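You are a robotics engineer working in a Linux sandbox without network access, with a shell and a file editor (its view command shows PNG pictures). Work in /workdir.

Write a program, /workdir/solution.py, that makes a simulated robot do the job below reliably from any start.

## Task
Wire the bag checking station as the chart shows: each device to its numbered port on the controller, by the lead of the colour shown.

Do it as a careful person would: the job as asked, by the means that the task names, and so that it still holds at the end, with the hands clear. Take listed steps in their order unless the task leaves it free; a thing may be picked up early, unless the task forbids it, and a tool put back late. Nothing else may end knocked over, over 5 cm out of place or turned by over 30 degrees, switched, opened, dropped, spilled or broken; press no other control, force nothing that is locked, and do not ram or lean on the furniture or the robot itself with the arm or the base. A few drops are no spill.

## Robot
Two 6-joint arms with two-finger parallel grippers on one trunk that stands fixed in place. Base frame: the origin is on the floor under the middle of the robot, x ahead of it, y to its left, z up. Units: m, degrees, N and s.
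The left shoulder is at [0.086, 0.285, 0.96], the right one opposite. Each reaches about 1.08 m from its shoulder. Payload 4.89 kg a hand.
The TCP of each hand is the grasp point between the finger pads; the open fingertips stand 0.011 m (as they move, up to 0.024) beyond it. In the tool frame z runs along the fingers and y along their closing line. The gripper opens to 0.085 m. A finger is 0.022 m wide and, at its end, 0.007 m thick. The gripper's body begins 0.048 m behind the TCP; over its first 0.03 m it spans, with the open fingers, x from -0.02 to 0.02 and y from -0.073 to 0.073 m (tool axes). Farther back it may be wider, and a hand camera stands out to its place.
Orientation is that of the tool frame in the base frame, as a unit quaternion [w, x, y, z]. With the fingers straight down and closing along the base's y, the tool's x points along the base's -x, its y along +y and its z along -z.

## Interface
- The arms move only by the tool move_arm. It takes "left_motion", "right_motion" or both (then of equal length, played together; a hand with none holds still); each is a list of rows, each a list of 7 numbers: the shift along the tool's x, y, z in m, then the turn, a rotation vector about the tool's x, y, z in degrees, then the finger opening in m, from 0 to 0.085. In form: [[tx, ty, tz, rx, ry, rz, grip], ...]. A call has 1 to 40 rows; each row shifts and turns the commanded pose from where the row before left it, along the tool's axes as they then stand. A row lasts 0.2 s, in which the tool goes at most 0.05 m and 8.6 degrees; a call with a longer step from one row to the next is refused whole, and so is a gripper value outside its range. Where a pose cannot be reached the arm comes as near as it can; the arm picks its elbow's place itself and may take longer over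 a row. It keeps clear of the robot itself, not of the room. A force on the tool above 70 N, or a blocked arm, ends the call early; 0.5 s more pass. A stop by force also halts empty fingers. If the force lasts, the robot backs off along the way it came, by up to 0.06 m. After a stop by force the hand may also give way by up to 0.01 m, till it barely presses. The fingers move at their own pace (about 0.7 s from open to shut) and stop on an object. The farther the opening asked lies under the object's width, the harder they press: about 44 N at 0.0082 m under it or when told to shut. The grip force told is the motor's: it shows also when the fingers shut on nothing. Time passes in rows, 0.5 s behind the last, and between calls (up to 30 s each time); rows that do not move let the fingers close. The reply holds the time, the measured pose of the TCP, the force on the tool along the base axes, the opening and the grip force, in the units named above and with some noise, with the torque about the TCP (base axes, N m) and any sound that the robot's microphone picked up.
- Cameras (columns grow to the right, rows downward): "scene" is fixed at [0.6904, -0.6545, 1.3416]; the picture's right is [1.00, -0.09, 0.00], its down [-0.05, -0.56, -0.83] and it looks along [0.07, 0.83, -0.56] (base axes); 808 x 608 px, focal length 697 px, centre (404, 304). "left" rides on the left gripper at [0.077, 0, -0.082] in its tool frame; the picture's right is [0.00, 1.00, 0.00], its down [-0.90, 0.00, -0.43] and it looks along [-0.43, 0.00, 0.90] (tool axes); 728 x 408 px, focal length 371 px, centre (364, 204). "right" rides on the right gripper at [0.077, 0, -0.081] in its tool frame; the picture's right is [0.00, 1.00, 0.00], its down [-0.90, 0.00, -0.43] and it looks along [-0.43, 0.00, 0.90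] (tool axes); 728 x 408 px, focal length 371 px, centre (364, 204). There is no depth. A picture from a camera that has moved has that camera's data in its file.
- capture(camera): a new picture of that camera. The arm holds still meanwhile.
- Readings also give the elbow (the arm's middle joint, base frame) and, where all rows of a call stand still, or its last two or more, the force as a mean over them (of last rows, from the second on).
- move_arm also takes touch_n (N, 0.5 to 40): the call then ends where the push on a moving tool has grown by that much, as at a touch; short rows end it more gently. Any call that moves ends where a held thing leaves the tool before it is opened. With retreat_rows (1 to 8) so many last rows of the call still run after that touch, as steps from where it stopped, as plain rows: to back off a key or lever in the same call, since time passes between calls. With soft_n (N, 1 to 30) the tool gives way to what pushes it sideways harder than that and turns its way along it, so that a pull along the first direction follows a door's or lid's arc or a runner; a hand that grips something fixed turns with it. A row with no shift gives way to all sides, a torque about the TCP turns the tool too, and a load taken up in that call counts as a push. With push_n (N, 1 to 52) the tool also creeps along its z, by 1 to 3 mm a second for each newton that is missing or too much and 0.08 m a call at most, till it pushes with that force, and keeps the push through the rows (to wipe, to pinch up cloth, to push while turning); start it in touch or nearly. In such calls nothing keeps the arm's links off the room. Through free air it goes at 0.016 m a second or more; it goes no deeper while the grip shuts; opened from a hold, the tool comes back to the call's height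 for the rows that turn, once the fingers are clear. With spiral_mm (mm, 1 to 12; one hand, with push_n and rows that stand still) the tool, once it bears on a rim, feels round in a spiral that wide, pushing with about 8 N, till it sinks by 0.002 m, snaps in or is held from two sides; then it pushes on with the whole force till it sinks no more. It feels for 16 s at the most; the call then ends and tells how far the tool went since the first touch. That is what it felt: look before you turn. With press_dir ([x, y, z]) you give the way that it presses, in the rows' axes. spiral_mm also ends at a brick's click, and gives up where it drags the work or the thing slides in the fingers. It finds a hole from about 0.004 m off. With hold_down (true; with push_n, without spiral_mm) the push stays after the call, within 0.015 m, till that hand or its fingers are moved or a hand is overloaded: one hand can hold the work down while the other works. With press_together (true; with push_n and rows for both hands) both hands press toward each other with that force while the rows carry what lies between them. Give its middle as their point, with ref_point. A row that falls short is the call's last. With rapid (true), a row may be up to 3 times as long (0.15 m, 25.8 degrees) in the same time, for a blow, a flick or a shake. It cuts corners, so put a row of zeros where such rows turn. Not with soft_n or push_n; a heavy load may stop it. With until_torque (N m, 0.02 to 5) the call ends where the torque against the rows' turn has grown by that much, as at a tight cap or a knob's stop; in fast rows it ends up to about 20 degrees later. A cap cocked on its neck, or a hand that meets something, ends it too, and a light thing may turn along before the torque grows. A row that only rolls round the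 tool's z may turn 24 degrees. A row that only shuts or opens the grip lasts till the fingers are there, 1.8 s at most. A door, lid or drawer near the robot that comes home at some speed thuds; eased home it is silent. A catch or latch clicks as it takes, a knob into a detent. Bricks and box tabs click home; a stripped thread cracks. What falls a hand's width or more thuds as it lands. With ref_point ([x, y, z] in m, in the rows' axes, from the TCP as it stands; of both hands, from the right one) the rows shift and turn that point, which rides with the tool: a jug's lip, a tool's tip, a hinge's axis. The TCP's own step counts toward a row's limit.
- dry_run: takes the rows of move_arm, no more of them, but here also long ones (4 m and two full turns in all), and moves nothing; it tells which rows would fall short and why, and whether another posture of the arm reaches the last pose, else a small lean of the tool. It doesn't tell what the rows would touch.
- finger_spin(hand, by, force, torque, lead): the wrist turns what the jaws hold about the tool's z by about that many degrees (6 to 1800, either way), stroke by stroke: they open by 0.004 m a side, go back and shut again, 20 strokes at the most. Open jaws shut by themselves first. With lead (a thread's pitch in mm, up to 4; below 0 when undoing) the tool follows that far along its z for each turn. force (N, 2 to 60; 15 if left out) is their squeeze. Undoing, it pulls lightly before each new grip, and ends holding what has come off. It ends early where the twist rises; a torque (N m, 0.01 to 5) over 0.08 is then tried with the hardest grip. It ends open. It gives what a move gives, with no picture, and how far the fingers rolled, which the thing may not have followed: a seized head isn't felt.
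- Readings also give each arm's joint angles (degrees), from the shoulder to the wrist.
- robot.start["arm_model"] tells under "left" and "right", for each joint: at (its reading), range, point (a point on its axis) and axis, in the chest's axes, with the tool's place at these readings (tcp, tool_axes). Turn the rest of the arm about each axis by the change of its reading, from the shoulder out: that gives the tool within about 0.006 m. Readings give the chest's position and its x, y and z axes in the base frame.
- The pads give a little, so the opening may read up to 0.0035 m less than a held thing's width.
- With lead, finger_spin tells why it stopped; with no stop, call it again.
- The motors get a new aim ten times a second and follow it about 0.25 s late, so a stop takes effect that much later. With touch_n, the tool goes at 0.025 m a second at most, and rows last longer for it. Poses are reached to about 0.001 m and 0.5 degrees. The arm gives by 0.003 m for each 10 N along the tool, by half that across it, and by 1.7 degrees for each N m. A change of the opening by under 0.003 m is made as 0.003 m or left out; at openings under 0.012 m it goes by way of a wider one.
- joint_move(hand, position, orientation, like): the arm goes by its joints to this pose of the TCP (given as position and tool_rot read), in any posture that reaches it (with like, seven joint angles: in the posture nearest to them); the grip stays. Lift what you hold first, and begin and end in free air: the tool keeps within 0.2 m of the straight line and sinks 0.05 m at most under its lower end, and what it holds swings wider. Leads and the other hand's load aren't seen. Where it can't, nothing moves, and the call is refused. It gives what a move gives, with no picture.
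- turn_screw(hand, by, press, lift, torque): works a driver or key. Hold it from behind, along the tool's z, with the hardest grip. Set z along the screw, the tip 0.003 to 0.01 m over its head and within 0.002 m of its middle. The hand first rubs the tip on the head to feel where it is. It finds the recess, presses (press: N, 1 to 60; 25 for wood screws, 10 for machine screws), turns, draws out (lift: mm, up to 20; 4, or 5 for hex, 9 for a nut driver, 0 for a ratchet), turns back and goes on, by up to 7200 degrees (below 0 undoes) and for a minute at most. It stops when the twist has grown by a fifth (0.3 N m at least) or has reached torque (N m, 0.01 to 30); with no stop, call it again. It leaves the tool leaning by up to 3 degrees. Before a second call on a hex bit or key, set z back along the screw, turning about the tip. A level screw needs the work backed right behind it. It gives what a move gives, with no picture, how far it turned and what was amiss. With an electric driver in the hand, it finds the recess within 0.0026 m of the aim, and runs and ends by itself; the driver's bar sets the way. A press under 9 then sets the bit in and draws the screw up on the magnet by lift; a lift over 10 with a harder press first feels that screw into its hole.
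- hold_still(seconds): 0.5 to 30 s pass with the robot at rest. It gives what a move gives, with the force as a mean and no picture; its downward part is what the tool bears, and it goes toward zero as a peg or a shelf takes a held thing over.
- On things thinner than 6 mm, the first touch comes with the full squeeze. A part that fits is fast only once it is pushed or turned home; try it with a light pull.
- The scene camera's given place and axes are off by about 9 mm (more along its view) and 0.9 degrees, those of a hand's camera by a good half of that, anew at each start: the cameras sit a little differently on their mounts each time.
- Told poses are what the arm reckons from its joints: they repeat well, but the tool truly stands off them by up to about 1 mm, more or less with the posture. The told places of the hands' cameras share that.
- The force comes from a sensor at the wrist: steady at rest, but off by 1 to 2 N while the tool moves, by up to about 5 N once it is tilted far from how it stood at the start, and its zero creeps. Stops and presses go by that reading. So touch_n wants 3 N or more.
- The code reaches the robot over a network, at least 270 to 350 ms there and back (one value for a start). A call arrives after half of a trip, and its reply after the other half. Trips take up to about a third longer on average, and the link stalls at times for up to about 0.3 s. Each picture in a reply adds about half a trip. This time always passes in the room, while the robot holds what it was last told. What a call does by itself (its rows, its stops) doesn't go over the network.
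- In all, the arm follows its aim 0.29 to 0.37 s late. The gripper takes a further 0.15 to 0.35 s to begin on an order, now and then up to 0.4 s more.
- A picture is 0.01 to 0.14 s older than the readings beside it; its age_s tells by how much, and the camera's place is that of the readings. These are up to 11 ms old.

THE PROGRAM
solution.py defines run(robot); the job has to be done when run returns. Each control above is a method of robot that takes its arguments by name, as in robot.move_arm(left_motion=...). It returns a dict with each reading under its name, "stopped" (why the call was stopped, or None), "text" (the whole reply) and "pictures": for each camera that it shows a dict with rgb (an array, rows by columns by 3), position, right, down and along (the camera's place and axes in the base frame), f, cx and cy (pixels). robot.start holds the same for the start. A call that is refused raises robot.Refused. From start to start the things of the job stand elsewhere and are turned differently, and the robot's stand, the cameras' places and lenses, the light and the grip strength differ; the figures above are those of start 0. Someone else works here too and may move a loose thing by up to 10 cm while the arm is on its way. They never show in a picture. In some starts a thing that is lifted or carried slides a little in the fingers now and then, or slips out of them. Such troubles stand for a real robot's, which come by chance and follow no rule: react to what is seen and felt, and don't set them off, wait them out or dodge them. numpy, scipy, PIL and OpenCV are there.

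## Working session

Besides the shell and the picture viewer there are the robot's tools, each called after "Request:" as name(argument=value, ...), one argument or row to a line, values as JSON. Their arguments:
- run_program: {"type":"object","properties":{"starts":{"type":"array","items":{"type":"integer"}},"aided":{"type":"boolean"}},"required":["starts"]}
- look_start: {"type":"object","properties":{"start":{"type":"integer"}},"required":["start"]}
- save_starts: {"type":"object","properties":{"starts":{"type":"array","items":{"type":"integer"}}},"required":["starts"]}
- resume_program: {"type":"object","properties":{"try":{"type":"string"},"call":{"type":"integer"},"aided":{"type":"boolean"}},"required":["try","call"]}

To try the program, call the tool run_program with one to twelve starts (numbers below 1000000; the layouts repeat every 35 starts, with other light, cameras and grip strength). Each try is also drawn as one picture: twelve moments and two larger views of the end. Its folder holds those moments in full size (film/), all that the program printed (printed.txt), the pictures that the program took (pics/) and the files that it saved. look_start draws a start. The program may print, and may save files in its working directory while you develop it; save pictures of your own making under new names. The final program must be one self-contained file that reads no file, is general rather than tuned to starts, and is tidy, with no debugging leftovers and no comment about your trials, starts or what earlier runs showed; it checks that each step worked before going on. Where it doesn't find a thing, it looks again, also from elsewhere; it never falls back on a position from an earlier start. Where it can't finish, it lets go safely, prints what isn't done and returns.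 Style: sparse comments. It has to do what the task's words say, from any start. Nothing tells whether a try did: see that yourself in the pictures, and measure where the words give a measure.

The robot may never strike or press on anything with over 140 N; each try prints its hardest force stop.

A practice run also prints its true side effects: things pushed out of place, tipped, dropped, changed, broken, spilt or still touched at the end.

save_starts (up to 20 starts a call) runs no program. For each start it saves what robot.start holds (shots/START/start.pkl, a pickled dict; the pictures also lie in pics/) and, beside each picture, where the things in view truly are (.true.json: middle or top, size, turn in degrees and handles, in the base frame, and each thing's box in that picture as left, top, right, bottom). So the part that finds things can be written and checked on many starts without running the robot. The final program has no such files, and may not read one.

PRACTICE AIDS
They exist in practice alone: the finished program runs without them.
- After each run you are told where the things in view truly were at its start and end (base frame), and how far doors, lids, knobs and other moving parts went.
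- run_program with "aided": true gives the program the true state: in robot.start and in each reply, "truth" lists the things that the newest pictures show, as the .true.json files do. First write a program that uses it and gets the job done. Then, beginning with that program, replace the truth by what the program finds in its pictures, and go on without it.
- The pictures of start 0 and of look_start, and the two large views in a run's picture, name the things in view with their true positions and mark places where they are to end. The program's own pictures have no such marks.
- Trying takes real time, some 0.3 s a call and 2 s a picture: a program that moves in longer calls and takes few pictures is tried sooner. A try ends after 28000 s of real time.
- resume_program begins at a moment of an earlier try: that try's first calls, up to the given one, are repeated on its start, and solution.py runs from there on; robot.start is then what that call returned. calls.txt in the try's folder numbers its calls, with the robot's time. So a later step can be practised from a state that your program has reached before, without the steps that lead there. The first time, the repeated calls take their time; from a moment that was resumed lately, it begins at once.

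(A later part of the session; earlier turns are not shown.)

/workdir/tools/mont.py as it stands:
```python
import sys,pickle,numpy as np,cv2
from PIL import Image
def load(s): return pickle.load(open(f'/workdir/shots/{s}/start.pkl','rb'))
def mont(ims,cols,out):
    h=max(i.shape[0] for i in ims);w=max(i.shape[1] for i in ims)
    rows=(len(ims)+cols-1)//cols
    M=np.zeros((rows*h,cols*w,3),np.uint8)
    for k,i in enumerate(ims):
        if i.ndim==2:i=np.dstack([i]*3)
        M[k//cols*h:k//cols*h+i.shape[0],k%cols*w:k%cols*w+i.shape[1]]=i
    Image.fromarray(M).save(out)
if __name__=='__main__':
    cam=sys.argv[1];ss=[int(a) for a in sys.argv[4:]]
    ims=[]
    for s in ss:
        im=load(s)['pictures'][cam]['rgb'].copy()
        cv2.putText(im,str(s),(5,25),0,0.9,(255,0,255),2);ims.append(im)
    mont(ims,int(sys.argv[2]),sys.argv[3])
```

```bash
cd /workdir; cat src/40_plan.py src/50_arms.py
```

```text
# ---------------------------------------------------------------- planning

TILT = 20.0
# How far behind the front each tier of the station begins, and its height.
TIERS = ((0.0, 0.09), (0.008, 0.145), (0.022, 0.17))
# The free room to the left and to the right of the outermost ports, and before the boxes.
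SIDE_ROOM = (0.17, 0.25)
TABLE_DEPTH = 0.28


@cache
def hand_points(opening):
    """Points all over the hand, in tool axes."""
    parts = finger_parts(opening) + [box_corners((-0.038, 0.038), (-0.03, 0.03), (-0.07, -0.15)),
                                     box_corners((-0.02, 0.02), (-0.045, 0.045), (-0.07, -0.15)),
                                     box_corners((-0.062, -0.03), (-0.022, 0.022), (-0.076, -0.125)),
                                     box_corners((0.055, 0.1), (-0.03, 0.03), (-0.065, -0.115))]
    points = np.vstack([np.linspace(a, b, 6) for part in parts for a, b in combinations(part, 2)])
    return points[np.unique(np.round(points / 0.004), axis=0, return_index=True)[1]]


class Linkage:
    """An arm's joints, to tell beforehand how it would stand."""

    def __init__(self, start, hand):
        model, chest, axes = start["arm_model"][hand], np.array(start["chest position"]), np.array(start["chest axes"])
        real = np.ptp(model["range"], axis=1) > 0
        self.home, self.range = np.radians(model["at"])[real], np.radians(model["range"])[real]
        self.points, self.axes = chest + np.array(model["point"])[real] @ axes, np.array(model["axis"])[real] @ axes
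        self.tool = chest + np.array(model["tcp"]) @ axes, (np.array(model["tool_axes"]) @ axes).T

    def stand(self, angles):
        turned, shift, points, axes = np.eye(3), np.zeros(3), [], []
        for angle, point, axis in zip(angles - self.home, self.points, self.axes):
            points.append(turned @ point + shift)
            axes.append(turned @ axis)
            turned = turned @ cv2.Rodrigues(axis * angle)[0]
            shift = points[-1] - turned @ point
        return np.array(points), np.array(axes), (turned @ self.tool[0] + shift, turned @ self.tool[1])

    def solve(self, pose, angles):
        """The joint angles for a pose, sought from the given ones; None where it is out of reach."""
        for _ in range(25):
            points, axes, (place, tool) = self.stand(angles)
            miss = np.r_[pose[0] - place, cv2.Rodrigues(pose[1] @ tool.T)[0].ravel()]
            if np.linalg.norm(miss) < 0.002:
                return angles if np.all((angles > self.range[:, 0] + 0.12) & (angles < self.range[:, 1] - 0.12)) else None
            slopes = np.c_[np.cross(axes, place - points), axes]
            step = slopes @ np.linalg.solve(slopes.T @ slopes + 1e-4 * np.eye(6), miss)
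            angles = angles + step * min(1.0, 0.35 / np.abs(step).max())
        return None


@dataclass
class Bench:
    """The station as one hand knows it."""
    front: Front
    table: float
    ports: list
    arm: Linkage

    def at(self, along, gap, height):
        return self.front.at(along, self.table + height) - gap * self.front.inward

    def beside(self, points):
        """How far points lie out beyond the leftmost and the rightmost port."""
        along = self.front.along(points)
        return np.array([self.front.along(self.ports[0].place) - np.min(along), np.max(along) - self.front.along(self.ports[-1].place)])

    def room(self, pose, opening):
        """How far the hand in this pose stays from the boxes, the plugs in them and what stands beside them."""
        points = pose[0] + hand_points(round(opening, 3)) @ pose[1].T
        gap, height = self.front.gap(points), points[:, 2] - self.table
        rooms = [np.hypot(np.maximum(gap + back, 0), np.maximum(height - top, 0)).min() for back, top in TIERS]
        for port in self.ports:
            if port.seated:
                aside = np.hypot(self.front.along(points) - self.front.along(port.place), points[:, 2] - port.place[2])
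                rooms.append(np.hypot(np.maximum(aside - 0.009, 0), np.maximum(gap - 0.035, 0)).min())
        return min(*rooms, *(SIDE_ROOM - self.beside(points)))

    def allows(self, poses, opening, spare=0.0):
        """Whether hand and arm get through these poses with this much to spare."""
        if min(self.room(pose, opening) for pose in poses) <= spare:
            return False
        angles = self.arm.home
        for pose in poses:
            angles = self.arm.solve(pose, angles)
            if angles is None or SIDE_ROOM[0] - self.beside(self.arm.stand(angles)[0])[0] < 0.045 + spare:
                return False
        return True

    def serves(self, port):
        """Whether the arm reaches the port with some bend left in it."""
        return self.arm.solve(Grasp(port.place + 0.015 * self.front.inward, self.front.heading, TILT, 0.016).pose(), self.arm.home) is not None

    def seat(self, port, colour):
        """The plug as it sits when it is home."""
        middle = self.front.at(self.front.along(port.place), port.place[2]) - self.front.inward * MODELS[port.shape].length / 2
        return Plug(colour, port.shape, np.r_[middle, self.front.heading, 0, 0])


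def any_lead(view):
    if "any lead" not in view.kept:
        view.kept["any lead"] = np.max([colour_mask(view, colour) for colour in HUES], 0)
    return view.kept["any lead"]


class Clutter:
    """Tells where cords and plugs may be, leaving out the given pieces."""

    def __init__(self, views, place, left_out=(), colours=HUES, margin=0.0015):
        self.maps = []
        for view in views:
            scale = magnification(view, place)
            leads = np.max([colour_mask(view, colour) for colour in colours], 0) & ~cover(view, left_out, 0.002 * scale)
            bare = view.clear() & ~cv2.dilate(any_lead(view), disc(margin * scale))
            self.maps.append((view, cv2.dilate(leads, disc(margin * scale)), bare))

    def taken(self, points):
        shown, ruled_out = np.zeros((2, len(points)), bool)
        for view, leads, bare in self.maps:
            pixels = view.pixels(points)
            shown |= sample(leads, pixels) > 0.5
            ruled_out |= sample(bare, pixels) > 0.5
        return shown & ~ruled_out


@dataclass
class Grasp:
    """point is where the middle between the fingertips goes."""
    point: np.ndarray
    heading: float
    tilt: float
    opening: float
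    crowding: float = 0.0

    def pose(self, back=0.0):
        axes = tool_axes(self.heading, self.tilt)
        return self.point - axes[:, 2] * (fingertip(self.opening) + back), axes

    def fits(self, bench, spare):
        return bench.allows([self.pose(0.05), self.pose()], self.opening, spare)

    def swept(self, left, right):
        """Points that the fingers pass as they come down and shut on a thing reaching this far to each side."""
        outer = self.opening / 2 + 0.007
        across = np.r_[np.arange(-outer, -right, 0.0015), np.arange(outer, left, -0.0015)]
        local = box_corners(np.linspace(-0.011, 0.011, 9), across, np.arange(0, -0.045, -0.002))
        return self.point + local @ self.pose()[1].T


def plug_grasp(plug, play=0.008, shift=0.0):
    """A hold from which the plug can be pushed in, with this play on each side of it."""
    return Grasp(plug.place + turn("z", plug.heading) @ [-0.002, shift, -0.002], plug.heading, TILT, plug.model.width + 2 * play)


def plan_grasp(bench, views, plug, spare):
    """The least crowded way to take the plug, if there is room for one."""
    clutter, half = Clutter(views, plug.place, plug_parts(plug)[:2]), plug.model.width / 2
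    over = plug.points(box_corners(np.arange(-0.012, 0.027, 0.002), (-0.002, 0.002), (0.006, 0.009, 0.012)))
    grasps = []
    for play, shift in ((0.008, 0), (0.006, 0), (0.006, 0.003), (0.006, -0.003), (0.004, 0), (0.004, 0.0015), (0.004, -0.0015)):
        grasp = plug_grasp(plug, play, shift)
        if grasp.fits(bench, spare):
            grasp.crowding = clutter.taken(np.vstack([grasp.swept(half - shift + 0.002, half + shift + 0.002), over])).sum()
            grasps.append(grasp)
    return min(grasps, key=lambda grasp: max(grasp.crowding, 3), default=None)


def trace_cord(view, plug, table):
    """Points along the plug's cord, 5 mm apart, as it would lie on the table."""
    level = cv2.GaussianBlur(evidence(view, plug.colour), (0, 0), 1.0)
    start = view.pixels(plug.points([-plug.model.length / 2 - 0.011, 0, 0]))
    points, heading, unseen = [view.on_plane(start, UP * (table + 0.002), UP)], plug.heading + 180, 0
    bends = np.arange(-48.0, 49.0, 4.0)
    ways = np.array([toward(bend) for bend in bends])
    while len(points) < 160 and unseen < 5:
        ahead = points[-1] + np.multiply.outer([0.003, 0.005, 0.007, 0.009, 0.012], ways @ turn("z", heading).T)
        levels = sample(level, view.pixels(ahead))
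        best = np.argmax(gaussian_filter1d(levels.mean(0), 1.5) - 0.15 * (bends / 48) ** 2)
        if levels[:, best].mean() < -0.2:
            break
        unseen = unseen + 1 if levels[1, best] < 0.1 else 0
        heading += bends[best]
        points.append(ahead[1, best])
    return np.array(points[:len(points) - unseen])


@dataclass
class Site:
    """A place on a cord: how much cord runs to the plug, how much of that is slack, and the ways to pinch it."""
    place: np.ndarray
    length: float
    slack: float
    pinches: list
    cost: float


def cord_sites(bench, views, plug, cord, tried):
    """Where the cord lies on the table and can be pinched."""
    sites = []
    for k in range(4, len(cord) - 2, 2):
        stretch = cord[k - 2:k + 3]
        if bench.front.gap(cord[k]) > TABLE_DEPTH - 0.015 or any(
                sample(evidence(view, plug.colour), view.pixels(stretch)).mean() < -0.1 for view in views):
            continue
        along, pinches = heading_of(stretch[-1] - stretch[0]), []
        for tilt, heading in product((0.0, 15.0, 30.0), sorted((along, wrap(along + 180)), key=abs)):
            point = cord[k] + 0.0075 * (tilt > 0) * toward(heading) + (0.011 * np.sin(np.radians(tilt)) - 0.0015) * UP
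            pinch = Grasp(point, heading, tilt, 0.016)
            if bench.room(pinch.pose(), pinch.opening) > 0.006:
                pinches.append(pinch)
        if pinches:
            own = [point + box_corners(*[(-0.003, 0.003)] * 3) for point in cord[max(0, k - 8):k + 9]]
            crowding = Clutter(views, cord[k], own, margin=0.001).taken(pinches[0].swept(0.003, 0.003)).sum()
            slack = 0.005 * k - np.linalg.norm(cord[k] - cord[0])
            again = sum(np.linalg.norm((cord[k] - point)[:2]) < 0.02 for point in tried)
            cost = 0.005 * k + 2 * slack + 0.004 * min(crowding, 100) + 0.3 * again + 0.001 * pinches[0].tilt
            sites.append(Site(cord[k], 0.005 * k, slack, pinches, cost))
    chosen = []
    for site in sorted(sites, key=lambda site: site.cost):
        if len(chosen) < 4 and all(abs(site.length - other.length) > 0.025 for other in chosen):
            site.pinches = [pinch for pinch in site.pinches if pinch.fits(bench, 0.005)]
            chosen += [site] * bool(site.pinches)
    return chosen


@dataclass
class Drag:
    """The pinched cord is lifted, swung round its plug and drawn away from it."""
    plug: Plug
    site: Site
    swing: float
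    draw: float
    pinch: Grasp = None

    @property
    def arm(self):
        return (self.site.place - self.plug.place) * [1, 1, 0]

    def shift(self, swing, draw):
        return turn("z", swing) @ self.arm * (1 + draw / np.linalg.norm(self.arm)) - self.arm

    def end(self):
        return self.site.place + self.shift(self.swing, self.draw + self.site.slack / 2)

    def way(self, pose):
        lift, draw = np.clip(0.35 * self.site.length, 0.015, 0.09), self.draw + self.site.slack / 2
        short = lift ** 2 / (2 * np.linalg.norm(self.arm))
        stages = [(0, 0, 0.012), *((swing, -short, lift) for swing in np.linspace(0, self.swing, 4)),
                  (self.swing, draw - short, lift), (self.swing, draw, 0.015)]
        return [(self.site.place + self.shift(swing, out) + turn("z", swing) @ (pose[0] - self.site.place) + up * UP,
                 turn("z", swing) @ pose[1]) for swing, out, up in stages]

    def landed(self, part=1.0):
        """The plug afterwards, if it makes this part of the turn."""
        way = turn("z", self.swing) @ self.arm / np.linalg.norm(self.arm)
        trailing = wrap(heading_of(-self.arm) - self.plug.heading) * min(1.0, self.site.length / 0.15)
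        heading = wrap(self.plug.heading + part * (self.swing + trailing))
        return Plug(self.plug.colour, self.plug.shape, np.r_[self.plug.place + self.draw * way, heading, 0, 0])


def plan_drag(bench, views, plug, takers, tried, anchor):
    """The best way to draw a plug by its cord to where one of the takers can get it.

    anchor is the port that holds the lead's other end, and a length that the lead is sure to have."""
    cord = max((trace_cord(view, plug, bench.table) for view in views), key=len)
    others = Clutter(views, plug.place, colours=[colour for colour in HUES if colour != plug.colour], margin=0.004)
    own = Clutter(views, plug.place, plug_parts(plug) + [point + box_corners(*[(-0.003, 0.003)] * 3) for point in cord[:24]],
                  [plug.colour], 0.004)
    around = box_corners(np.arange(-0.02, 0.031, 0.005), np.arange(-0.025, 0.026, 0.005), (-0.005,))
    drags = []
    for site, swing, draw in product(cord_sites(bench, views, plug, cord, tried), np.arange(-90, 91, 15.0), (0.03, 0.05, 0.07, 0.09, 0.12)):
        drag = Drag(plug, site, swing, draw)
        end, landed, floppy = drag.end(), drag.landed(), min(1.0, site.length / 0.2)
        if bench.front.gap(end) > TABLE_DEPTH + 0.01:
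            continue
        if anchor and np.linalg.norm(end - anchor[0]) > max(max(anchor[1], 0.005 * len(cord) - 0.05) - site.length,
                                                            np.linalg.norm(site.place - anchor[0])):
            continue
        rooms = [bench.room(plug_grasp(drag.landed(part)).pose(), 0.032) for part in (1.0, 1.0 - 0.6 * floppy)]
        cost = (site.cost + 0.5 * np.linalg.norm(end - site.place) + 0.003 * floppy * max(0.0, abs(swing) - 45)
                + 12 * max(0.0, 0.03 - rooms[0]) + 12 * max(0.0, 0.015 - rooms[1])
                + 0.004 * max(0.0, abs(landed.heading) - 100) + 8 * max(0.0, bench.front.gap(landed.place) - TABLE_DEPTH + 0.06)
                + others.taken(landed.points(around)).mean() + (1 - floppy) * own.taken(landed.points(around)).mean())
        drags.append((cost, drag))
    best = (np.inf, None)
    for cost, drag in sorted(drags, key=lambda item: item[0]):
        if cost < best[0]:
            cost += 0.4 * (not any(plug_grasp(drag.landed()).fits(taker, 0.006) for taker in takers))
        if cost < best[0]:
            drag.pinch = next((pinch for pinch in drag.site.pinches if bench.allows(drag.way(pinch.pose()), pinch.opening, 0.004)), None)
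            best = (cost, drag) if drag.pinch else best
    return best[1]

# ---------------------------------------------------------------- moving

def steps_between(start, goal, step):
    """Poses on the straight way from one pose to another, the goal last."""
    spin = Rotation.from_matrix(start[1].T @ goal[1]).as_rotvec()
    count = max(1, int(np.ceil(max(np.linalg.norm(goal[0] - start[0]) / step, np.degrees(np.linalg.norm(spin)) / 7.5))))
    return [(start[0] + (goal[0] - start[0]) * part, start[1] @ Rotation.from_rotvec(spin * part).as_matrix())
            for part in np.arange(1, count + 1) / count]


class Arms:
    def __init__(self, robot):
        self.robot, self.reading, self.heard = robot, robot.start, []
        self.openings = dict.fromkeys(HANDS, 0.085)
        self.mounts = {hand: np.zeros(6) for hand in HANDS}

    def pose(self, hand):
        turned = Rotation.from_quat(np.roll(self.reading[f"{hand}_tool_rot"], -1))
        return np.array(self.reading[f"{hand}_position"]), turned.as_matrix()

    def width(self, hand):
        return self.reading[f"{hand}_gripper_width"]

    def force(self, hand):
        return np.array(self.reading[f"{hand}_wrist_force"])

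    def path(self, hand, way, step=0.04):
        poses = [self.pose(hand)]
        for goal in way:
            poses += steps_between(poses[-1], goal, step)
        return poses

    def rows(self, hand, way, step=0.04):
        poses = self.path(hand, way, step)
        return [np.r_[(b[0] - a[0]) @ a[1], Rotation.from_matrix(a[1].T @ b[1]).as_rotvec(degrees=True),
                      self.openings[hand]].tolist() for a, b in zip(poses, poses[1:])]

    def play(self, motions, **options):
        """Runs rows for one hand or both; tells whether they were stopped."""
        count = max(map(len, motions.values()))
        motions = {f"{hand}_motion": rows + [[0.0] * 6 + rows[-1][6:]] * (count - len(rows)) for hand, rows in motions.items()}
        for first in range(0, count, 40):
            try:
                self.reading = self.robot.move_arm(**{name: rows[first:first + 40] for name, rows in motions.items()}, **options)
            except self.robot.Refused as refusal:
                raise Trouble(f"a move was refused: {refusal}") from None
            self.heard.append(str(self.reading.get("heard", "")))
            if self.reading["stopped"]:
                return True
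        return False

    def miss(self, hand, goal):
        """How far the fingertips are from where this pose has them."""
        place, axes = self.pose(hand)
        return np.linalg.norm(place - goal[0]) + 0.05 * Rotation.from_matrix(axes.T @ goal[1]).magnitude()

    def go(self, ways, within=0.006, step=0.04, **options):
        """Takes each hand along its poses, through free air."""
        for _ in range(3):
            if self.play({hand: self.rows(hand, way, step) for hand, way in ways.items()}, **options):
                raise Trouble("a move was stopped: " + self.reading["stopped"])
            ways = {hand: way[-1:] for hand, way in ways.items() if self.miss(hand, way[-1]) > within}
            if not ways:
                return
        if any(self.miss(hand, way[-1]) > within + 0.003 for hand, way in ways.items()):
            raise Trouble("a pose was not reached")

    def feel(self, hand, shift, force=3.5, step=0.002):
        """Creeps on till a touch; tells whether there was one."""
        place, axes = self.pose(hand)
        return self.play({hand: self.rows(hand, [(place + shift, axes)], step)}, touch_n=force)

    def clicked(self):
        return any("snap" in sound or "click" in sound for sound in self.heard)

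    def grip(self, hand, opening):
        self.openings[hand] = min(opening, 0.085)
        self.play({hand: [[0.0] * 6 + [self.openings[hand]]] * 2})

    def look(self, hand):
        picture = self.robot.capture(camera=hand)["pictures"][hand]
        return View(picture, hand, self.mounts, self.pose(hand), self.width(hand))
```

```bash
cd /workdir; cat src/60_job.py; cat dev/hook.py
```

```text
# ---------------------------------------------------------------- the job

@dataclass(eq=False)
class Lead:
    colour: str
    number: int
    ports: list
    hand: str
    tried: list

    @property
    def shape(self):
        return self.ports[0].shape

    @property
    def open_ports(self):
        return [port for port in self.ports if not port.seated]


class Job:
    def __init__(self, robot):
        self.arms = Arms(robot)
        self.linkages = {hand: Linkage(robot.start, hand) for hand in HANDS}
        self.benches, self.seen, self.ports, self.leads = {}, {}, [], []
        self.views = {hand: [] for hand in HANDS}

    # -------- getting to know the station

    def look_with_both(self, poses):
        self.arms.go({hand: [pose] for hand, pose in zip(HANDS, poses)}, within=0.02)
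        views = [self.arms.look(hand) for hand in HANDS]
        for view in views:
            self.views[view.hand].append(view)
        return views

    def find_front(self):
        points = []
        for ahead, tilt in ((0.73, 30), (0.68, 35), (0.78, 40)):
            pairs = [self.look_with_both([(np.array([ahead, y + shift, 0.96]), tool_axes(0, tilt)) for y in (0.3, -0.04)])
                     for shift in (0.07, -0.03)]
            points += [stereo_points(*pair) for pair in zip(*pairs)]
            with suppress(Trouble):
                return upright_plane(np.vstack(points))
        raise Trouble("the fronts of the boxes were not found")

    def survey_from(self, front, stands):
        for along, gap, height, heading, tilt in stands:
            places = [front.at(front.along(np.array([front.point[0], y, 0])) + along, front.point[2] + height) - gap * front.inward
                      for y in (0.3, -0.04)]
            self.look_with_both([(place, tool_axes(front.heading + heading, tilt)) for place in places])

    def survey(self):
        front = self.find_front()
        self.survey_from(front, [(0, 0.09, 0.13, 0, 0), (0.02, 0.095, 0.08, -30, 25), (0.07, 0.095, 0.055, 0, 30),
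                                 (-0.05, 0.095, 0.055, 0, 30), (-0.02, 0.095, 0.08, 30, 25)])
        fronts = {hand: calibrate(self.views[hand], front) for hand in HANDS}
        for more in ([(-0.12, 0.1, 0.07, 0, 30), (0.12, 0.1, 0.07, 0, 30)], [(-0.1, 0.13, 0.1, 25, 30), (0.1, 0.13, 0.1, -25, 30)], []):
            self.ports = merged([find_ports(self.views[hand], fronts[hand]) for hand in HANDS], front)
            if sorted(port.on_controller for port in self.ports) == [False] * 4 + [True] * 4:
                break
            self.survey_from(front, more)
        else:
            raise Trouble("the eight ports were not all found")
        table = np.median([port.place[2] for port in self.ports]) - 0.038
        self.benches = {hand: Bench(fronts[hand], table, self.ports, self.linkages[hand]) for hand in HANDS}
        self.arms.go({hand: [self.rest(hand)] for hand in HANDS}, within=0.02)
        self.read_wiring()
        for hand in HANDS:
            self.touch_table(hand)

    def rest(self, hand):
        return np.array([0.55, 0.4 if hand == "left" else -0.3, 1.02]), tool_axes(0, 0)

    def read_wiring(self):
        bench = self.benches["left"]
        sockets = [port for port in self.ports if port.on_controller]
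        devices = [port for port in self.ports if not port.on_controller]
        labels = [[shape for hand in HANDS for shape in device_label(self.views[hand], self.benches[hand].front, port)]
                  for port in devices]
        middle = bench.front.along(np.mean([port.place for port in sockets], 0))
        for along, gap, height, tilt in ((0, 0.11, 0.25, 55), (0.04, 0.07, 0.25, 60), (-0.06, 0.16, 0.28, 60), (0.08, 0.16, 0.26, 65)):
            self.travel("left", (bench.at(middle + along, gap, height), tool_axes(bench.front.heading, tilt)))
            with suppress(Trouble):
                chart = read_chart(self.arms.look("left"))
                match = np.array([[likeness(words, label) * (socket.shape == device.shape) for device, label in zip(devices, labels)]
                                  for (_, words), socket in zip(chart, sockets)])
                rows, columns = linear_sum_assignment(-match)
                if np.sort(match[rows, columns])[1] > 0.6 and match[rows, columns].min() > 0:
                    for row, column in zip(rows, columns):
                        hand = "left" if bench.front.along(devices[column].place) < middle else "right"
                        self.leads.append(Lead(chart[row][0], row + 1, [sockets[row], devices[column]], hand, []))
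                    return
        raise Trouble("the chart could not be read")

    def touch_table(self, hand):
        bench, views = self.benches[hand], self.overview(hand)
        self.seen[hand] = views
        around = box_corners(np.arange(-0.03, 0.031, 0.004), np.arange(-0.03, 0.031, 0.004), (0.0, 0.01))
        middle = bench.front.along(self.arms.pose(hand)[0])
        spots = [bench.at(middle + along, gap, 0.0) for gap in (0.15, 0.12, 0.18, 0.09, 0.21)
                 for along in sorted(np.arange(-0.2, 0.21, 0.02), key=abs)]
        clutter = Clutter(views, spots[0], margin=0.004)
        self.arms.openings[hand] = 0.016
        for spot in sorted(spots, key=lambda spot: clutter.taken(spot + around).sum())[:6]:
            self.travel(hand, Grasp(spot + 0.015 * UP, 0, 0, 0.016).pose())
            touched = self.arms.feel(hand, -0.03 * UP)
            height = self.arms.pose(hand)[0][2] - fingertip(self.arms.width(hand))
            self.rise(hand)
            if touched and height < bench.table + 0.007:
                bench.table = height
                return
        raise Trouble("the table was not felt")

    # -------- moving about

    def rise(self, hand):
        """Straight back out along the fingers, then up clear of the station."""
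        bench, (place, axes) = self.benches[hand], self.arms.pose(hand)
        if place[2] < bench.table + 0.15:
            back = place - 0.05 * axes[:, 2]
            high = bench.at(bench.front.along(back), max(bench.front.gap(back), 0.07), max(0.17, back[2] - bench.table))
            self.arms.go({hand: [(back, axes), (high, axes)]}, within=0.02)

    def travel(self, hand, goal, within=0.006):
        """Takes the empty hand to a pose from above, the other hand out of its way."""
        other = other_than(hand)
        if self.arms.miss(other, self.rest(other)) > 0.03:
            self.rise(other)
            self.arms.go({other: [self.rest(other)]}, within=0.02)
        self.rise(hand)
        bench, way = self.benches[hand], [goal]
        if goal[0][2] < bench.table + 0.15:
            way.insert(0, (bench.at(bench.front.along(goal[0]), max(bench.front.gap(goal[0]), 0.07), 0.17), goal[1]))
        self.guarded(hand, way, within=within)

    def guarded(self, hand, way, **options):
        if not self.benches[hand].allows(self.arms.path(hand, way, 0.015)[1:], self.arms.openings[hand]):
            raise Trouble("the arm has no room for its way")
        self.arms.go({hand: way}, **options)

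    def overview(self, hand, shift=0.0, out=0.0):
        bench = self.benches[hand]
        first, last = (bench.front.along(self.ports[k].place) for k in (0, -1))
        middle = first + (last - first) * (0.22 if hand == "left" else 0.78)
        inward = 1 if hand == "left" else -1
        self.rise(hand)
        self.arms.openings[hand], views = 0.085, []
        for along, gap, height, tilt in ((0.1, 0.15, 0.19, 9), (0.0, 0.16, 0.33, -8), (0.11, 0.15, 0.2, -20)):
            poses = [(bench.at(middle + (along + shift - back) * inward, gap + out + back / 2, height), tool_axes(bench.front.heading, tilt))
                     for back in (0.0, 0.02, 0.04, 0.07, 0.1)]
            self.travel(hand, next((pose for pose in poses if bench.allows([pose], 0.085)), poses[-1]), within=0.03)
            views.append(self.arms.look(hand))
        return [views[1], views[0], views[2]]

    # -------- one plug

    def loose_plugs(self, hand, views, lead):
        bench = self.benches[hand]
        seated = [bench.seat(port, lead.colour) for port in lead.ports if port.seated]
        return find_plugs(views, lead.colour, lead.shape, bench.table, bench.front, seated)

    def come_down(self, hand, grasp):
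        """Lowers the open fingers along themselves till they are just off the table."""
        bench = self.benches[hand]
        self.arms.openings[hand] = grasp.opening
        self.guarded(hand, [grasp.pose(0.022)], within=0.0018)
        touched = self.arms.feel(hand, 0.027 * grasp.pose()[1][:, 2], step=0.003)
        place, axes = self.arms.pose(hand)
        lowest = (place + axes[:, 2] * fingertip(grasp.opening))[2] - 0.011 * abs(axes[2, 0]) - bench.table
        return touched, lowest

    def pick(self, hand, views, plug, grasp):
        bench = self.benches[hand]
        plug.pose[2] += bench.table - self.benches[views[0].hand].table
        self.arms.openings[hand] = 0.04
        self.travel(hand, grasp.pose(0.045))
        near = self.arms.look(hand)
        again = look_again(near, plug, bench)
        if np.linalg.norm(again.place - plug.place) > 0.008:
            raise Trouble("the plug has moved")
        plug, grasp = again, plan_grasp(bench, [*views, near], again, 0.002)
        if grasp is None:
            raise Trouble("there is no room to take the plug")
        touched, lowest = self.come_down(hand, grasp)
        if lowest > 0.006:
            raise Trouble("the fingers came down on something")
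        place, axes = self.arms.pose(hand)
        if touched:
            self.arms.go({hand: [(place + 0.001 * UP, axes)]})
        self.arms.grip(hand, 0.0)
        if not self.holds(hand, plug):
            raise Trouble("the fingers did not get the plug")
        place, axes = self.arms.pose(hand)
        return (plug.place - place) @ axes * [1, 0, 1]

    def holds(self, hand, plug):
        return -0.003 < self.arms.width(hand) - plug.model.width < 0.0015

    def carry(self, hand, plug, held, port):
        bench, (place, axes) = self.benches[hand], self.arms.pose(hand)
        ahead = tool_axes(bench.front.heading, TILT)
        standoff = bench.seat(port, plug.colour).place - bench.front.inward * (plug.model.tip + 0.018) - ahead @ held
        way = [(place + 0.02 * UP, axes),
               (bench.at(bench.front.along(place), max(bench.front.gap(place), 0.1), 0.1), axes),
               (bench.at(bench.front.along(standoff), 0.09, 0.1), ahead), (standoff, ahead)]
        self.guarded(hand, way, within=0.003, touch_n=9)
        if not self.holds(hand, plug):
            raise Trouble("the plug slipped out of the fingers")

    def aim(self, hand, plug, held, port):
        """Sets the held plug level and square before its port; gives its middle and its tip in tool axes."""
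        front, view, (place, axes) = self.benches[hand].front, self.arms.look(hand), self.arms.pose(hand)
        seen = fit_held(view, plug, held)
        port.place = sight_port(view, front, port)
        level = turn("z", front.heading) @ turn("y", seen.pose[4]) @ turn("z", -front.heading)
        square = turn("z", wrap(front.heading - heading_of(-axes[:, 0]))) @ level @ axes
        tip = (seen.tip() - place) @ axes
        self.guarded(hand, [(port.place - 0.004 * front.inward - square @ tip, square)], within=0.002)
        return (seen.place - place) @ axes, tip

    def push(self, hand, strokes, free):
        """Pushes till the plug clicks, easing off any force across its way; free is the force with no load."""
        inward = self.benches[hand].front.inward
        for stroke in strokes:
            load = self.arms.force(hand) - free
            if self.arms.clicked() or -load @ inward > 32:
                break
            give = np.clip((load - load @ inward * inward) / 6000, -0.001, 0.001)
            self.arms.feel(hand, stroke * inward + give, force=36, step=0.003)
        return self.arms.clicked()

    def insert(self, hand, plug, held, port):
        front = self.benches[hand].front
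        for _ in range(3):
            held, tip = self.aim(hand, plug, held, port)
            free = self.arms.force(hand)
            self.arms.heard.clear()
            if self.arms.feel(hand, 0.008 * front.inward, force=10, step=0.001):
                press = (front.inward @ self.arms.pose(hand)[1]).tolist()
                self.arms.play({hand: [[0.0] * 7] * 3}, push_n=10, spiral_mm=4, press_dir=press)
            place, axes = self.arms.pose(hand)
            rest = plug.model.tip + front.gap(place + axes @ tip)
            if self.push(hand, (rest / 2, rest / 2 + 0.003, 0.003, 0.003), free):
                return
            if front.gap(fit_held(self.arms.look(hand), plug, held).tip()) < -0.005:
                return self.press_home(hand, plug, port)
            place, axes = self.arms.pose(hand)
            self.arms.go({hand: [(place + (front.gap(place + axes @ tip) - 0.018) * front.inward, axes)]}, step=0.005, within=0.012)
            if not self.holds(hand, plug):
                raise Trouble("the plug slipped out of the fingers")
        raise Trouble("the plug did not find its port")

    def press_home(self, hand, plug, port):
        """Pushes a plug that stands in its port from behind its body, where it cannot slide in the fingers."""
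        front = self.benches[hand].front
        behind = Grasp(port.place - (plug.model.length + 0.02) * front.inward - 0.004 * UP, front.heading, TILT, plug.model.width + 0.01)
        self.arms.grip(hand, behind.opening)
        self.arms.go({hand: [behind.pose()]}, within=0.002, step=0.01)
        self.arms.grip(hand, 0.0)
        if not 0.002 < self.arms.width(hand) < 0.009:
            raise Trouble("the plug did not stay in its port")
        if not self.push(hand, (0.01, *[0.003] * 6), self.arms.force(hand)):
            raise Trouble("the plug did not click in")

    def let_go(self, hand):
        """Sets down whatever the hand holds and comes away."""
        if self.arms.openings[hand] == 0 and self.arms.width(hand) > 0.0008 and hand in self.benches:
            bench, (place, axes) = self.benches[hand], self.arms.pose(hand)
            if place[2] > bench.table + 0.035:
                out = bench.at(bench.front.along(place), np.clip(bench.front.gap(place), 0.11, 0.22), place[2] - bench.table)
                with suppress(Trouble):
                    self.arms.go({hand: [(out, axes)]}, touch_n=9)
                self.arms.feel(hand, (bench.table + 0.029 - place[2]) * UP, step=0.005)
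        self.release(hand)

    def release(self, hand):
        if self.arms.openings[hand] == 0:
            self.arms.grip(hand, self.arms.width(hand) + 0.012)
        self.rise(hand)

    def drag(self, hand, drag):
        """Draws a plug into the open by its cord."""
        pinch = drag.pinch
        self.arms.openings[hand] = 0.04
        self.travel(hand, pinch.pose(0.04))
        pinch.point = pinch.point + cord_offset(self.arms.look(hand), drag.plug.colour, pinch, self.benches[hand].table)
        self.come_down(hand, pinch)
        self.arms.grip(hand, 0.0)
        if not 0.0008 < self.arms.width(hand) < 0.0055:
            raise Trouble("the fingers did not get the cord")
        self.guarded(hand, drag.way(self.arms.pose(hand)), within=0.02, touch_n=8)
        self.release(hand)

    def port_for(self, lead, plug, plugs):
        """The open port that leaves the lead uncrossed."""
        ports = sorted(lead.open_ports, key=lambda port: self.ports.index(port))
        others = [other for other in plugs if other is not plug]
        if others and (others[0].place - plug.place) @ toward(plug.heading + 90) > 0:
            return ports[-1]
        return ports[0]

    def search(self, lead):
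        for shift, out in ((0.0, 0.0), (0.09, 0.04), (-0.05, 0.08)):
            views = self.overview(lead.hand, shift, out)
            plugs = self.loose_plugs(lead.hand, views, lead)
            if plugs:
                return views, plugs
        raise Trouble("no loose plug was seen")

    def hands_for(self, lead, port):
        return [hand for hand in (lead.hand, other_than(lead.hand)) if self.benches[hand].serves(port)]

    def connect(self, hand, views, plug, grasp, port):
        held = self.pick(hand, views, plug, grasp)
        self.carry(hand, plug, held, port)
        self.insert(hand, plug, held, port)
        port.seated = plug.colour
        self.release(hand)

    def step(self, lead):
        """Looks at a lead and does the next thing for it."""
        views, plugs = self.search(lead)
        seated = [port.place for port in lead.ports if port.seated]
        anchor = (seated[0], np.linalg.norm(lead.ports[0].place - lead.ports[1].place) + 0.05) if seated else None
        for plug in sorted(plugs, key=lambda plug: self.benches[lead.hand].front.gap(plug.place)):
            port = self.port_for(lead, plug, plugs)
            hands = self.hands_for(lead, port)
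            if sum(np.linalg.norm(plug.place - place) < 0.01 for place in lead.tried) < 2:
                for hand in hands:
                    grasp = plan_grasp(self.benches[hand], views, plug, 0.006)
                    if grasp and grasp.crowding <= 20:
                        lead.tried.append(plug.place)
                        return self.connect(hand, views, plug, grasp, port)
            drag = plan_drag(self.benches[lead.hand], views, plug, [self.benches[hand] for hand in hands], lead.tried, anchor)
            if drag:
                lead.tried.append(drag.site.place)
                return self.drag(lead.hand, drag)
        raise Trouble("no way to take a plug was found")

    def review(self, lead, port):
        """Looks whether a plug still sits right home."""
        hand = self.hands_for(lead, port)[0]
        bench, self.arms.openings[hand] = self.benches[hand], 0.085
        seat = bench.seat(port, lead.colour)
        self.travel(hand, (bench.at(bench.front.along(port.place), 0.06, 0.15), tool_axes(bench.front.heading, 10)), within=0.02)
        found = fit_plug([self.arms.look(hand)], seat, [0.004, 0.002, 0.0003, 5, 2, 2])
        return found, bench.front.gap(found.place) - bench.front.gap(seat.place)

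    def wire(self):
        def turn_of(lead):
            gaps = [self.benches[lead.hand].front.gap(plug.place) for plug in self.loose_plugs(lead.hand, self.seen[lead.hand], lead)]
            return min(gaps, default=1.0) + 0.2 * np.linalg.norm(lead.ports[0].place - lead.ports[1].place)

        order = sorted(self.leads, key=turn_of)
        for _ in range(2):
            for lead in order:
                for _ in range(7):
                    if lead.open_ports:
                        self.attempt(self.step, lead)
        for lead in order:
            for port in lead.ports:
                self.review(lead, port)

    def attempt(self, action, lead):
        try:
            action(lead)
        except Trouble as trouble:
            print(f"{lead.colour} lead: {trouble}")
            for hand in HANDS:
                with suppress(Trouble):
                    self.let_go(hand)

    def finish(self):
        for hand in self.benches:
            with suppress(Trouble):
                self.let_go(hand)
                self.arms.go({hand: [self.rest(hand)]}, within=0.03)


def run(robot):
    job = Job(robot)
    try:
        job.survey()
        job.wire()
    except Trouble as trouble:
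        print(f"Stopped: {trouble}")
    job.finish()
    for lead in job.leads:
        if lead.open_ports:
            print(f"Not done: the {lead.colour} lead")


# ---------------- development logging
import pickle, time as _time
class _Rec:
    def __init__(s, robot): s.r = robot; s.start = robot.start; s.Refused = robot.Refused; s.log = [('start', {}, s.strip(robot.start))]; s.n = 0
    def strip(s, r):
        r = dict(r)
        if r.get('pictures'): r['pictures'] = {c: {k: v for k, v in p.items() if k != 'rgb'} for c, p in r['pictures'].items()}
        return r
    def __getattr__(s, name):
        def call(**kw):
            r = getattr(s.r, name)(**kw); s.log.append((name, kw, s.strip(r))); _N[0] = len(s.log) - 1; _LAST[0] = r
            return r
        return call
_N = [0]; _LAST = [None]; _OUT = []
def _f(x):
    if isinstance(x, Plug): return f"{x.colour[0]}({x.pose[0]:.4f},{x.pose[1]:.4f},{x.pose[2]:.4f} h{x.pose[3]:.0f} p{x.pose[4]:.0f} r{x.pose[5]:.0f} f{x.fit:.2f})"
    if isinstance(x, Grasp): return f"G({x.point[0]:.3f},{x.point[1]:.3f} h{x.heading:.0f} t{x.tilt:.0f} w{x.opening:.3f} c{x.crowding})"
    if isinstance(x, Drag): return f"D(s{x.site.length:.3f} {_f(x.pinch)} swing{x.swing:.0f} draw{x.draw} -> {_f(x.landed())})"
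    if isinstance(x, Port): return f"P({x.place[1]:.4f},{x.place[2]:.4f})"
    if isinstance(x, Lead): return x.colour
    if isinstance(x, (View, Bench, Front, Job, Arms)): return ''
    if isinstance(x, np.ndarray): return str(np.round(x, 4).tolist()) if x.size < 5 else f'[{len(x)}]'
    if isinstance(x, (list, tuple)): return ' '.join(filter(None, map(_f, x[:4])))
    if isinstance(x, float): return f'{x:.4f}'
    return str(x)
def _say(*a): _OUT.append(f'{_N[0]:3d} ' + ' '.join(map(str, a)))
def _spy(owner, name, args=False, result=True, pre=False, post=None):
    get = owner.get if isinstance(owner, dict) else lambda n: getattr(owner, n, None)
    f = get(name)
    if f is None: return
    def g(*a, **k):
        if pre: _say(name.upper(), _f([x for x in a if _f(x)]))
        try: r = f(*a, **k)
        except Trouble as e:
            if not getattr(e, 'said', 0): _say('  !!', name, e); e.said = 1
            raise
        if result: _say(' ', name, _f(a) if args else '', '->', _f(r), post(*a) if post else '')
        return r
    owner.__setitem__(name, g) if isinstance(owner, dict) else setattr(owner, name, g)
_G = globals()
for _n in ('find_plugs', 'plan_grasp', 'plan_drag', 'look_again', 'fit_held', 'sight_port', 'cord_offset'): _spy(_G, _n)
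for _n in ('step', 'connect', 'press_home'): _spy(Job, _n, result=False, pre=True)
for _n in ('drag', 'pick', 'carry', 'insert'): _spy(Job, _n, result=False)
_spy(Job, 'review', args=True)
_spy(Job, 'come_down'); _spy(Job, 'touch_table', post=lambda s, h: s.benches[h].table)
_spy(Arms, 'grip', args=True, post=lambda s, h, o: (s.width(h), s.reading[h + '_gripper_force']))
_spy(Arms, 'feel', post=lambda s, h, *a: f"{s.pose(h)[0]} F{s.reading[h + '_wrist_force']}")
_play = Arms.play
def _p(s, m, **o):
    r = _play(s, m, **o); h = list(m)[0]
    if 'push_n' in o or s.reading.get('heard') or (r and o.get('touch_n', 99) > 5): _say('  play', {k: v for k, v in o.items() if k != 'press_dir'}, s.pose(h)[0], s.reading[h + '_wrist_force'], s.reading.get('heard'), (s.reading['stopped'] or '')[26:90])
    return r
Arms.play = _p
_wire = Job.wire
def _w(j):
    pickle.dump((j.arms.mounts, {h: (b.front.point, b.front.heading, b.table) for h, b in j.benches.items()}, [(p.place, p.shape, p.on_controller) for p in j.ports]), open('state.pkl', 'wb'))
    _say('LEADS', [(int(l.number), l.colour, _f(l.ports)) for l in j.leads]); _wire(j)
Job.wire = _w
_run = run
def run(robot):
    rec = _Rec(robot)
    try: _run(rec)
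    finally:
        _say('END t', _LAST[0].get('t'), 'cpu', round(_time.process_time(), 1))
        pickle.dump(rec.log, open('log.pkl', 'wb')); open('trace.txt', 'w').write('\n'.join(_OUT) + '\n')
```

Request:
resume_program(
  try="016_start1",
  call=76,
)

```text
start 1: the program ran to its end; ended at 193 s after 30 calls; force stops 0; side effects: check green lead b is still touched; picture: runs/017_start1/film.png
truly, at the start (base frame, m): blue lead middle [0.627, 0.333, 0.743]; blue plug middle [0.634, 0.196, 0.747], turned -167.0 degrees; blue plug middle [0.681, 0.207, 0.747], turned -167.0 degrees; yellow lead middle [0.671, -0.067, 0.743]; yellow plug middle [0.662, 0.098, 0.747], turned -5.0 degrees; yellow plug middle [0.709, 0.094, 0.747], turned -5.0 degrees; red lead middle [0.717, 0.294, 0.743]; red plug middle [0.758, 0.134, 0.747], turned -157.0 degrees; red plug middle [0.803, 0.153, 0.747], turned -157.0 degrees; green lead middle [0.849, -0.069, 0.743]; green plug middle [0.806, 0.057, 0.747], turned 16.0 degrees; green plug middle [0.852, 0.07, 0.747], turned 16.0 degrees
truly, at the end (base frame, m): blue lead middle [0.627, 0.333, 0.743]; blue plug middle [0.634, 0.196, 0.747], turned -167.0 degrees; blue plug middle [0.681, 0.207, 0.747], turned -167.0 degrees; yellow lead middle [0.671, -0.066, 0.743]; yellow plug middle [0.662, 0.098, 0.747], turned -5.0 degrees; yellow plug middle [0.71, 0.094, 0.747], turned -5.0 degrees; red lead middle [0.717, 0.294, 0.743]; red plug middle [0.758, 0.134, 0.747], turned -157.0 degrees; red plug middle [0.803, 0.153, 0.747], turned -157.0 degrees; green lead middle [0.719, -0.124, 0.755]; green plug middle [0.769, -0.005, 0.747], turned -38.0 degrees; green plug middle [0.872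, -0.095, 0.779], turned -90.0 degrees; wiring chart middle [1.135, 0.014, 0.873], turned -92.0 degrees
-2:0.0/-7.4 -2:-0.1/-1.4 -2:-0.2/5.4 -1:-0.9/8.0 -1:-1.6/8.8 -1:-2.4/9.0 -1:-2.8/9.3 -1:-6.7/2.9 -1:-6.7/3.0 -1:-7.9/3.1 -1:-10.5/-1.3pop -1:-10.5/-0.5 
+1:-10.5/-0.5 +1:-10.2/-2.5 +1:-8.9/-5.1 +1:-7.1/-3.0 +1:-6.7/-3.2 +1:-6.4/-3.8 +1:-6.0/-6.6 +1:-5.7/-7.3 +1:-5.4/-9.4 +1:-4.3/-13.3 +1:-4.0/-14.8 +1:-3.5/-17.7 +1:-1.5/-11.5 +1:0.1/-10.9snap +1:0.2/-13.6 +1:0.3/-15.6 +1:0.3/-18.3 +1:0.4/-22.3
```

Request:
resume_program(
  try="016_start1",
  call=118,
)

```text
start 1: the program ran to its end; ended at 288 s after 30 calls; force stops 0; side effects: check red lead b is still touched; picture: runs/018_start1/film.png
truly, at the start (base frame, m): blue lead middle [0.627, 0.333, 0.743]; blue plug middle [0.634, 0.196, 0.747], turned -167.0 degrees; blue plug middle [0.681, 0.207, 0.747], turned -167.0 degrees; yellow lead middle [0.671, -0.067, 0.743]; yellow plug middle [0.662, 0.098, 0.747], turned -5.0 degrees; yellow plug middle [0.709, 0.094, 0.747], turned -5.0 degrees; red lead middle [0.717, 0.294, 0.743]; red plug middle [0.758, 0.134, 0.747], turned -157.0 degrees; red plug middle [0.803, 0.153, 0.747], turned -157.0 degrees; green lead middle [0.849, -0.069, 0.743]; green plug middle [0.806, 0.057, 0.747], turned 16.0 degrees; green plug middle [0.852, 0.07, 0.747], turned 16.0 degrees
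truly, at the end (base frame, m): blue lead middle [0.591, 0.322, 0.738]; blue plug middle [0.634, 0.194, 0.747], turned -157.0 degrees; blue plug middle [0.678, 0.215, 0.747], turned -150.0 degrees; yellow lead middle [0.668, -0.066, 0.743]; yellow plug middle [0.662, 0.098, 0.747], turned -5.0 degrees; yellow plug middle [0.71, 0.094, 0.747], turned -5.0 degrees; red lead middle [0.676, 0.409, 0.749]; red plug middle [0.735, 0.219, 0.747], turned -149.0 degrees; red plug middle [0.871, 0.455, 0.778], turned -90.0 degrees; green lead middle [0.741, -0.023, 0.762]; green plug middle [0.872, 0.035, 0.779], turned -90.0 degrees; green plug middle [0.872, -0.095, 0.778], turned -90.0 degrees; cracked wheel middle [0.771, -0.64, 0.824], turned -90.0 degrees
-2:-0.1/-8.6 -2:-0.1/-1.8 -2:-0.3/5.3 -1:-0.8/7.8 -1:-1.3/7.5 -1:-2.5/8.0 -1:-2.5/7.8 -1:-4.1/8.0 -1:-8.5/-1.9pop -1:-9.2/-2.1 -1:-10.0/-0.9 -1:-11.3/-0.7 
+1:-10.3/-0.8 +1:-9.1/-1.6 +1:-8.4/-3.3 +1:-8.0/-4.0 +1:-7.8/-4.5 +1:-7.1/-6.2 +1:-6.7/-8.0 +1:-5.5/-8.5 +1:-5.1/-8.7 +1:-4.8/-12.7 +1:-4.1/-15.0 +1:-3.9/-16.0 +1:-0.7/-9.7snap +1:-0.7/-9.7 +1:0.0/-11.1 +1:0.1/-15.8 +1:0.1/-15.9 +1:0.3/-20.0
```

```bash
cd /workdir; cat tools/tr.sh; cat tools/t_steps.py; cat tools/t_plan.py; cat tools/load.py; cat tools/ed.py; python - <<'E'
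import pickle
log=pickle.load(open('runs/016_start6/log.pkl','rb'))
for i,(n,k,r) in enumerate(log):
    if r.get('heard'): print(i,n,r['heard'])
E
```

```text
#!/bin/bash
# short trace
for r in "$@"; do echo "== $r"; grep -E "STEP|CONNECT|plan_drag|!!|PRESS|END|find_plugs" runs/$r/trace.txt | sed -E 's/,0\.74[0-9]+ / /g; s/ r-?[0-9]+ f/ f/g; s/(0\.[0-9]{3})[0-9]/\1/g; s/find_plugs  -> //; s/ +/ /g; s/plan_drag -> //; s/(CONNECT \w+) .* (G\(.*)/\1 \2/' | awk '/STEP/{s=$0;next} {print}' | uniq | cut -c1-150; done
# overview pictures (flattened) at each step of a run: t_steps.py run [from] [to]
exec(open('/workdir/tools/load.py').read())
import re
ims=[]
for arg in sys.argv[1:]:
    run,*ab=arg.split(':');a,b=(list(map(int,ab))+[0,9999])[:2] if len(ab)!=1 else (int(ab[0]),9999)
    R=Run(run).setup();L=open(R.dir+'/trace.txt').read().split('\n');last=None
    for i,l in enumerate(L):
        if 'find_plugs' in l and i and not ('LEADS' in ' '.join(L[max(0,i-4):i]) and 'STEP' not in ' '.join(L[max(0,i-2):i])):
            n=int(l.split()[0])
            key=re.sub(r'(0\.\d\d)\d\d|h\S+ p\S+ r\S+ f\S+',r'\1',l[4:])
            if not a<=n<=b or key==last: continue
            last=key;v=R.before(n,3)[1];im=top(v);t=''
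            for m in re.finditer(r'\w\(([-.\d]+),([-.\d]+),([-.\d]+) h(\S+)',l): dplug(im,Plug('red','round',np.array([*map(float,m.groups()),0,0])),(255,255,255))
            for m in L[i+1:i+9]:
                if 'STEP' in m: break
                if 'plan_drag' in m and 'D(' in m:
                    g=re.search(r'G\(([-.\d]+),([-.\d]+) h(\S+) t(\S+)',m);x,y,h,ti=map(float,g.groups());dgrasp(im,Grasp(np.array([x,y,.74]),h,ti,.016),(255,255,0))
                    q=re.search(r'-> \w\(([-.\d]+),([-.\d]+),([-.\d]+) h(\S+)',m);dplug(im,Plug('red','round',np.array([*map(float,q.groups()),0,0])),(255,128,0));t=' '.join(re.search(r'(swing\S+) (draw\S+)',m).groups());break
                if 'CONNECT' in m: g=re.search(r'G\(([-.\d]+),([-.\d]+) h(\S+) t(\S+) w(\S+)',m);x,y,h,ti,w=map(float,g.groups());dgrasp(im,Grasp(np.array([x,y,.74]),h,ti,w),(0,0,0));t=m.split()[2]+' '+m.split()[-1];break
            ims.append(label(cv2.resize(crop(im,v.hand),None,fx=.75,fy=.75,interpolation=cv2.INTER_AREA),f'{run[-2:]}:{n} {t}'))
mont(ims,3,'/workdir/view/a.png')
exec(open('/workdir/tools/load.py').read())
ims=[]
for a in sys.argv[1:]:
    run,n,col=a.split(':');R=Run(run).setup();vs=R.before(int(n),3);vs=[vs[1],vs[0],vs[2]];h=vs[0].hand;b=R.benches[h];t0=time.time()
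    if abs(b.table-.7405)>.003: b.table=.7405
    im=top(vs[0])
    p=min(find_plugs(vs,col,SH[col],b.table,b.front),key=lambda p:b.front.gap(p.place))
    dplug(im,p,(255,255,255));g=plan_grasp(b,vs,p,.006)
    if g: dgrasp(im,g,(0,0,0) if g.crowding<=20 else (255,0,255))
    c=max((trace_cord(v,p,b.table) for v in vs),key=len);cv2.polylines(im,[px(c)],False,(0,255,255),1)
    C=cord_sites(b,vs,p,c,[])
    D=plan_drag(b,vs,p,[b],[],None)
    print(a,g and g.crowding,len(c),[(round(s.length,3),round(float(s.cost),2)) for s in C],D and (round(D.site.length,3),round(D.pinch.heading),D.pinch.tilt,float(D.swing),D.draw),round(time.time()-t0,1))
    if D: dgrasp(im,D.pinch,(255,255,0));dplug(im,D.landed(),(255,128,0));cv2.polylines(im,[px([w[0]+w[1][:,2]*.024 for w in D.way(D.pinch.pose())])],False,(255,128,0),1)
    ims+=[label(crop(im,h),a)]
mont(ims,2,'/workdir/view/a.png')
import glob,pickle,sys,time
sys.path.insert(0,'/workdir/tools')
from mont import mont
import os
for f in sorted(glob.glob('/workdir/src/*.py')): exec(compile(open(f).read(),f,'exec'))
def survey(run):
    L=pickle.load(open(f'/workdir/runs/{run}/log.pkl','rb'));mounts={h:np.zeros(6) for h in HANDS};V={}
    for e in L:
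        v=View(e['reply']['pictures'][e['cam']],e['cam'],mounts,e['pose'],.085);v.truth=e['reply'].get('truth');V[e['cam'],e['tag']]=v
    return V,mounts
np.set_printoptions(suppress=True,linewidth=160,precision=4)
def calibrated(s):
    V,M=survey(f'008_start{s}');m,fr=pickle.load(open('/workdir/view/cal.pkl','rb'))[s];M.update(m)
    return V,{h:Front(*fr[h]) for h in fr}

from PIL import Image
SH={'red':'round','yellow':'round','green':'square','blue':'square'}
class Run:
    def __init__(s,run):
        s.dir=f'/workdir/runs/{run}';s.log=pickle.load(open(s.dir+'/log.pkl','rb'));s.i=0;s.start=s.log[0][2];s.Refused=RuntimeError
        s.files={int(os.path.basename(f)[:3]):f for f in glob.glob(s.dir+'/pics/*.png') if not os.path.basename(f).startswith('000')}
        caps=[i for i,e in enumerate(s.log) if e[0]=='capture'];s.files=dict(zip(caps,[s.files[k] for k in sorted(s.files)]))
    def reply(s,i):
        name,kw,r=s.log[i];r=dict(r)
        if name=='capture': r['pictures']={kw['camera']:dict(r['pictures'][kw['camera']],rgb=np.array(Image.open(s.files[i]).convert('RGB')))}
        return r
    def __getattr__(s,name):
        if name not in ('move_arm','capture','dry_run','hold_still','joint_move'): raise AttributeError(name)
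        def call(**kw):
            s.i+=1;assert s.log[s.i][0]==name,(s.i,name,s.log[s.i][0]);return s.reply(s.i)
        return call
    def setup(s):
        f=s.dir+'/state.pkl'
        if not os.path.exists(f):
            j=Job(s);j.survey()
            pickle.dump((j.arms.mounts,{h:(b.front.point,b.front.heading,b.table) for h,b in j.benches.items()},[(p.place,p.shape,p.on_controller) for p in j.ports]),open(f,'wb'))
        s.mounts,B,P=pickle.load(open(f,'rb'));s.ports=[Port(*p) for p in P];s.benches={h:Bench(Front(*b[:2]),b[2],s.ports,*([Linkage(s.start,h)] if 'Linkage' in globals() else [])) for h,b in B.items()};return s
    def view(s,i):
        h=s.log[i][1]['camera'];r=next(e[2] for e in s.log[i::-1] if h+'_position' in e[2] and e[0]!='dry_run')
        v=View(s.reply(i)['pictures'][h],h,s.mounts,(np.array(r[h+'_position']),Rotation.from_quat(np.roll(r[h+'_tool_rot'],-1)).as_matrix()),r[h+'_gripper_width']);v.truth=s.log[i][2].get('truth');v.n=i;return v
    def before(s,i,n=2): return [s.view(k) for k in [k for k in s.files if k<=i][-n:]]
def top(v,z=.742):
    return np.ascontiguousarray(v.flatten(v.rgb,np.array([.92,.65,z]),np.array([0,-.001,0]),np.array([-.001,0,0]),(1050,360)))
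def px(p): p=np.asarray(p);return np.stack([(.65-p[...,1])*1e3,(.92-p[...,0])*1e3],-1).round().astype(np.int32)
def dplug(im,p,c): cv2.polylines(im,[cv2.convexHull(px(p.points(p.model.body)))],True,c,1);cv2.line(im,tuple(px(p.place)),tuple(px(p.tip())),c,1)
def dgrasp(im,g,c):
    R=g.pose()[1]
    for s in (-1,1): cv2.polylines(im,[cv2.convexHull(px(g.point+box_corners((-.011,.011),(s*g.opening/2,s*(g.opening/2+.007)),(0,))@R.T))],True,c,1)
def crop(im,h): return im[:,:680] if h=='left' else im[:,370:]
def label(im,t): im=np.ascontiguousarray(im);cv2.putText(im,t,(5,im.shape[0]-8),0,.55,(255,0,255),2);return im
class Ed:
    def __init__(s,p): s.p='/workdir/'+p;s.s=open(s.p).read()
    def rep(s,a,b):
        assert s.s.count(a)==1,(s.s.count(a),a);s.s=s.s.replace(a,b);return s
    def between(s,a,b,new):
        assert s.s.count(a)==1,(s.s.count(a),a);i=s.s.index(a);j=s.s.index(b,i) if b else len(s.s);s.s=s.s[:i]+new+s.s[j:];return s
    def save(s): open(s.p,'w').write(s.s)
77 move_arm snap
194 move_arm snap
214 move_arm snap
245 move_arm pop
317 move_arm snap
338 move_arm snap
369 move_arm pop
404 move_arm snap
```

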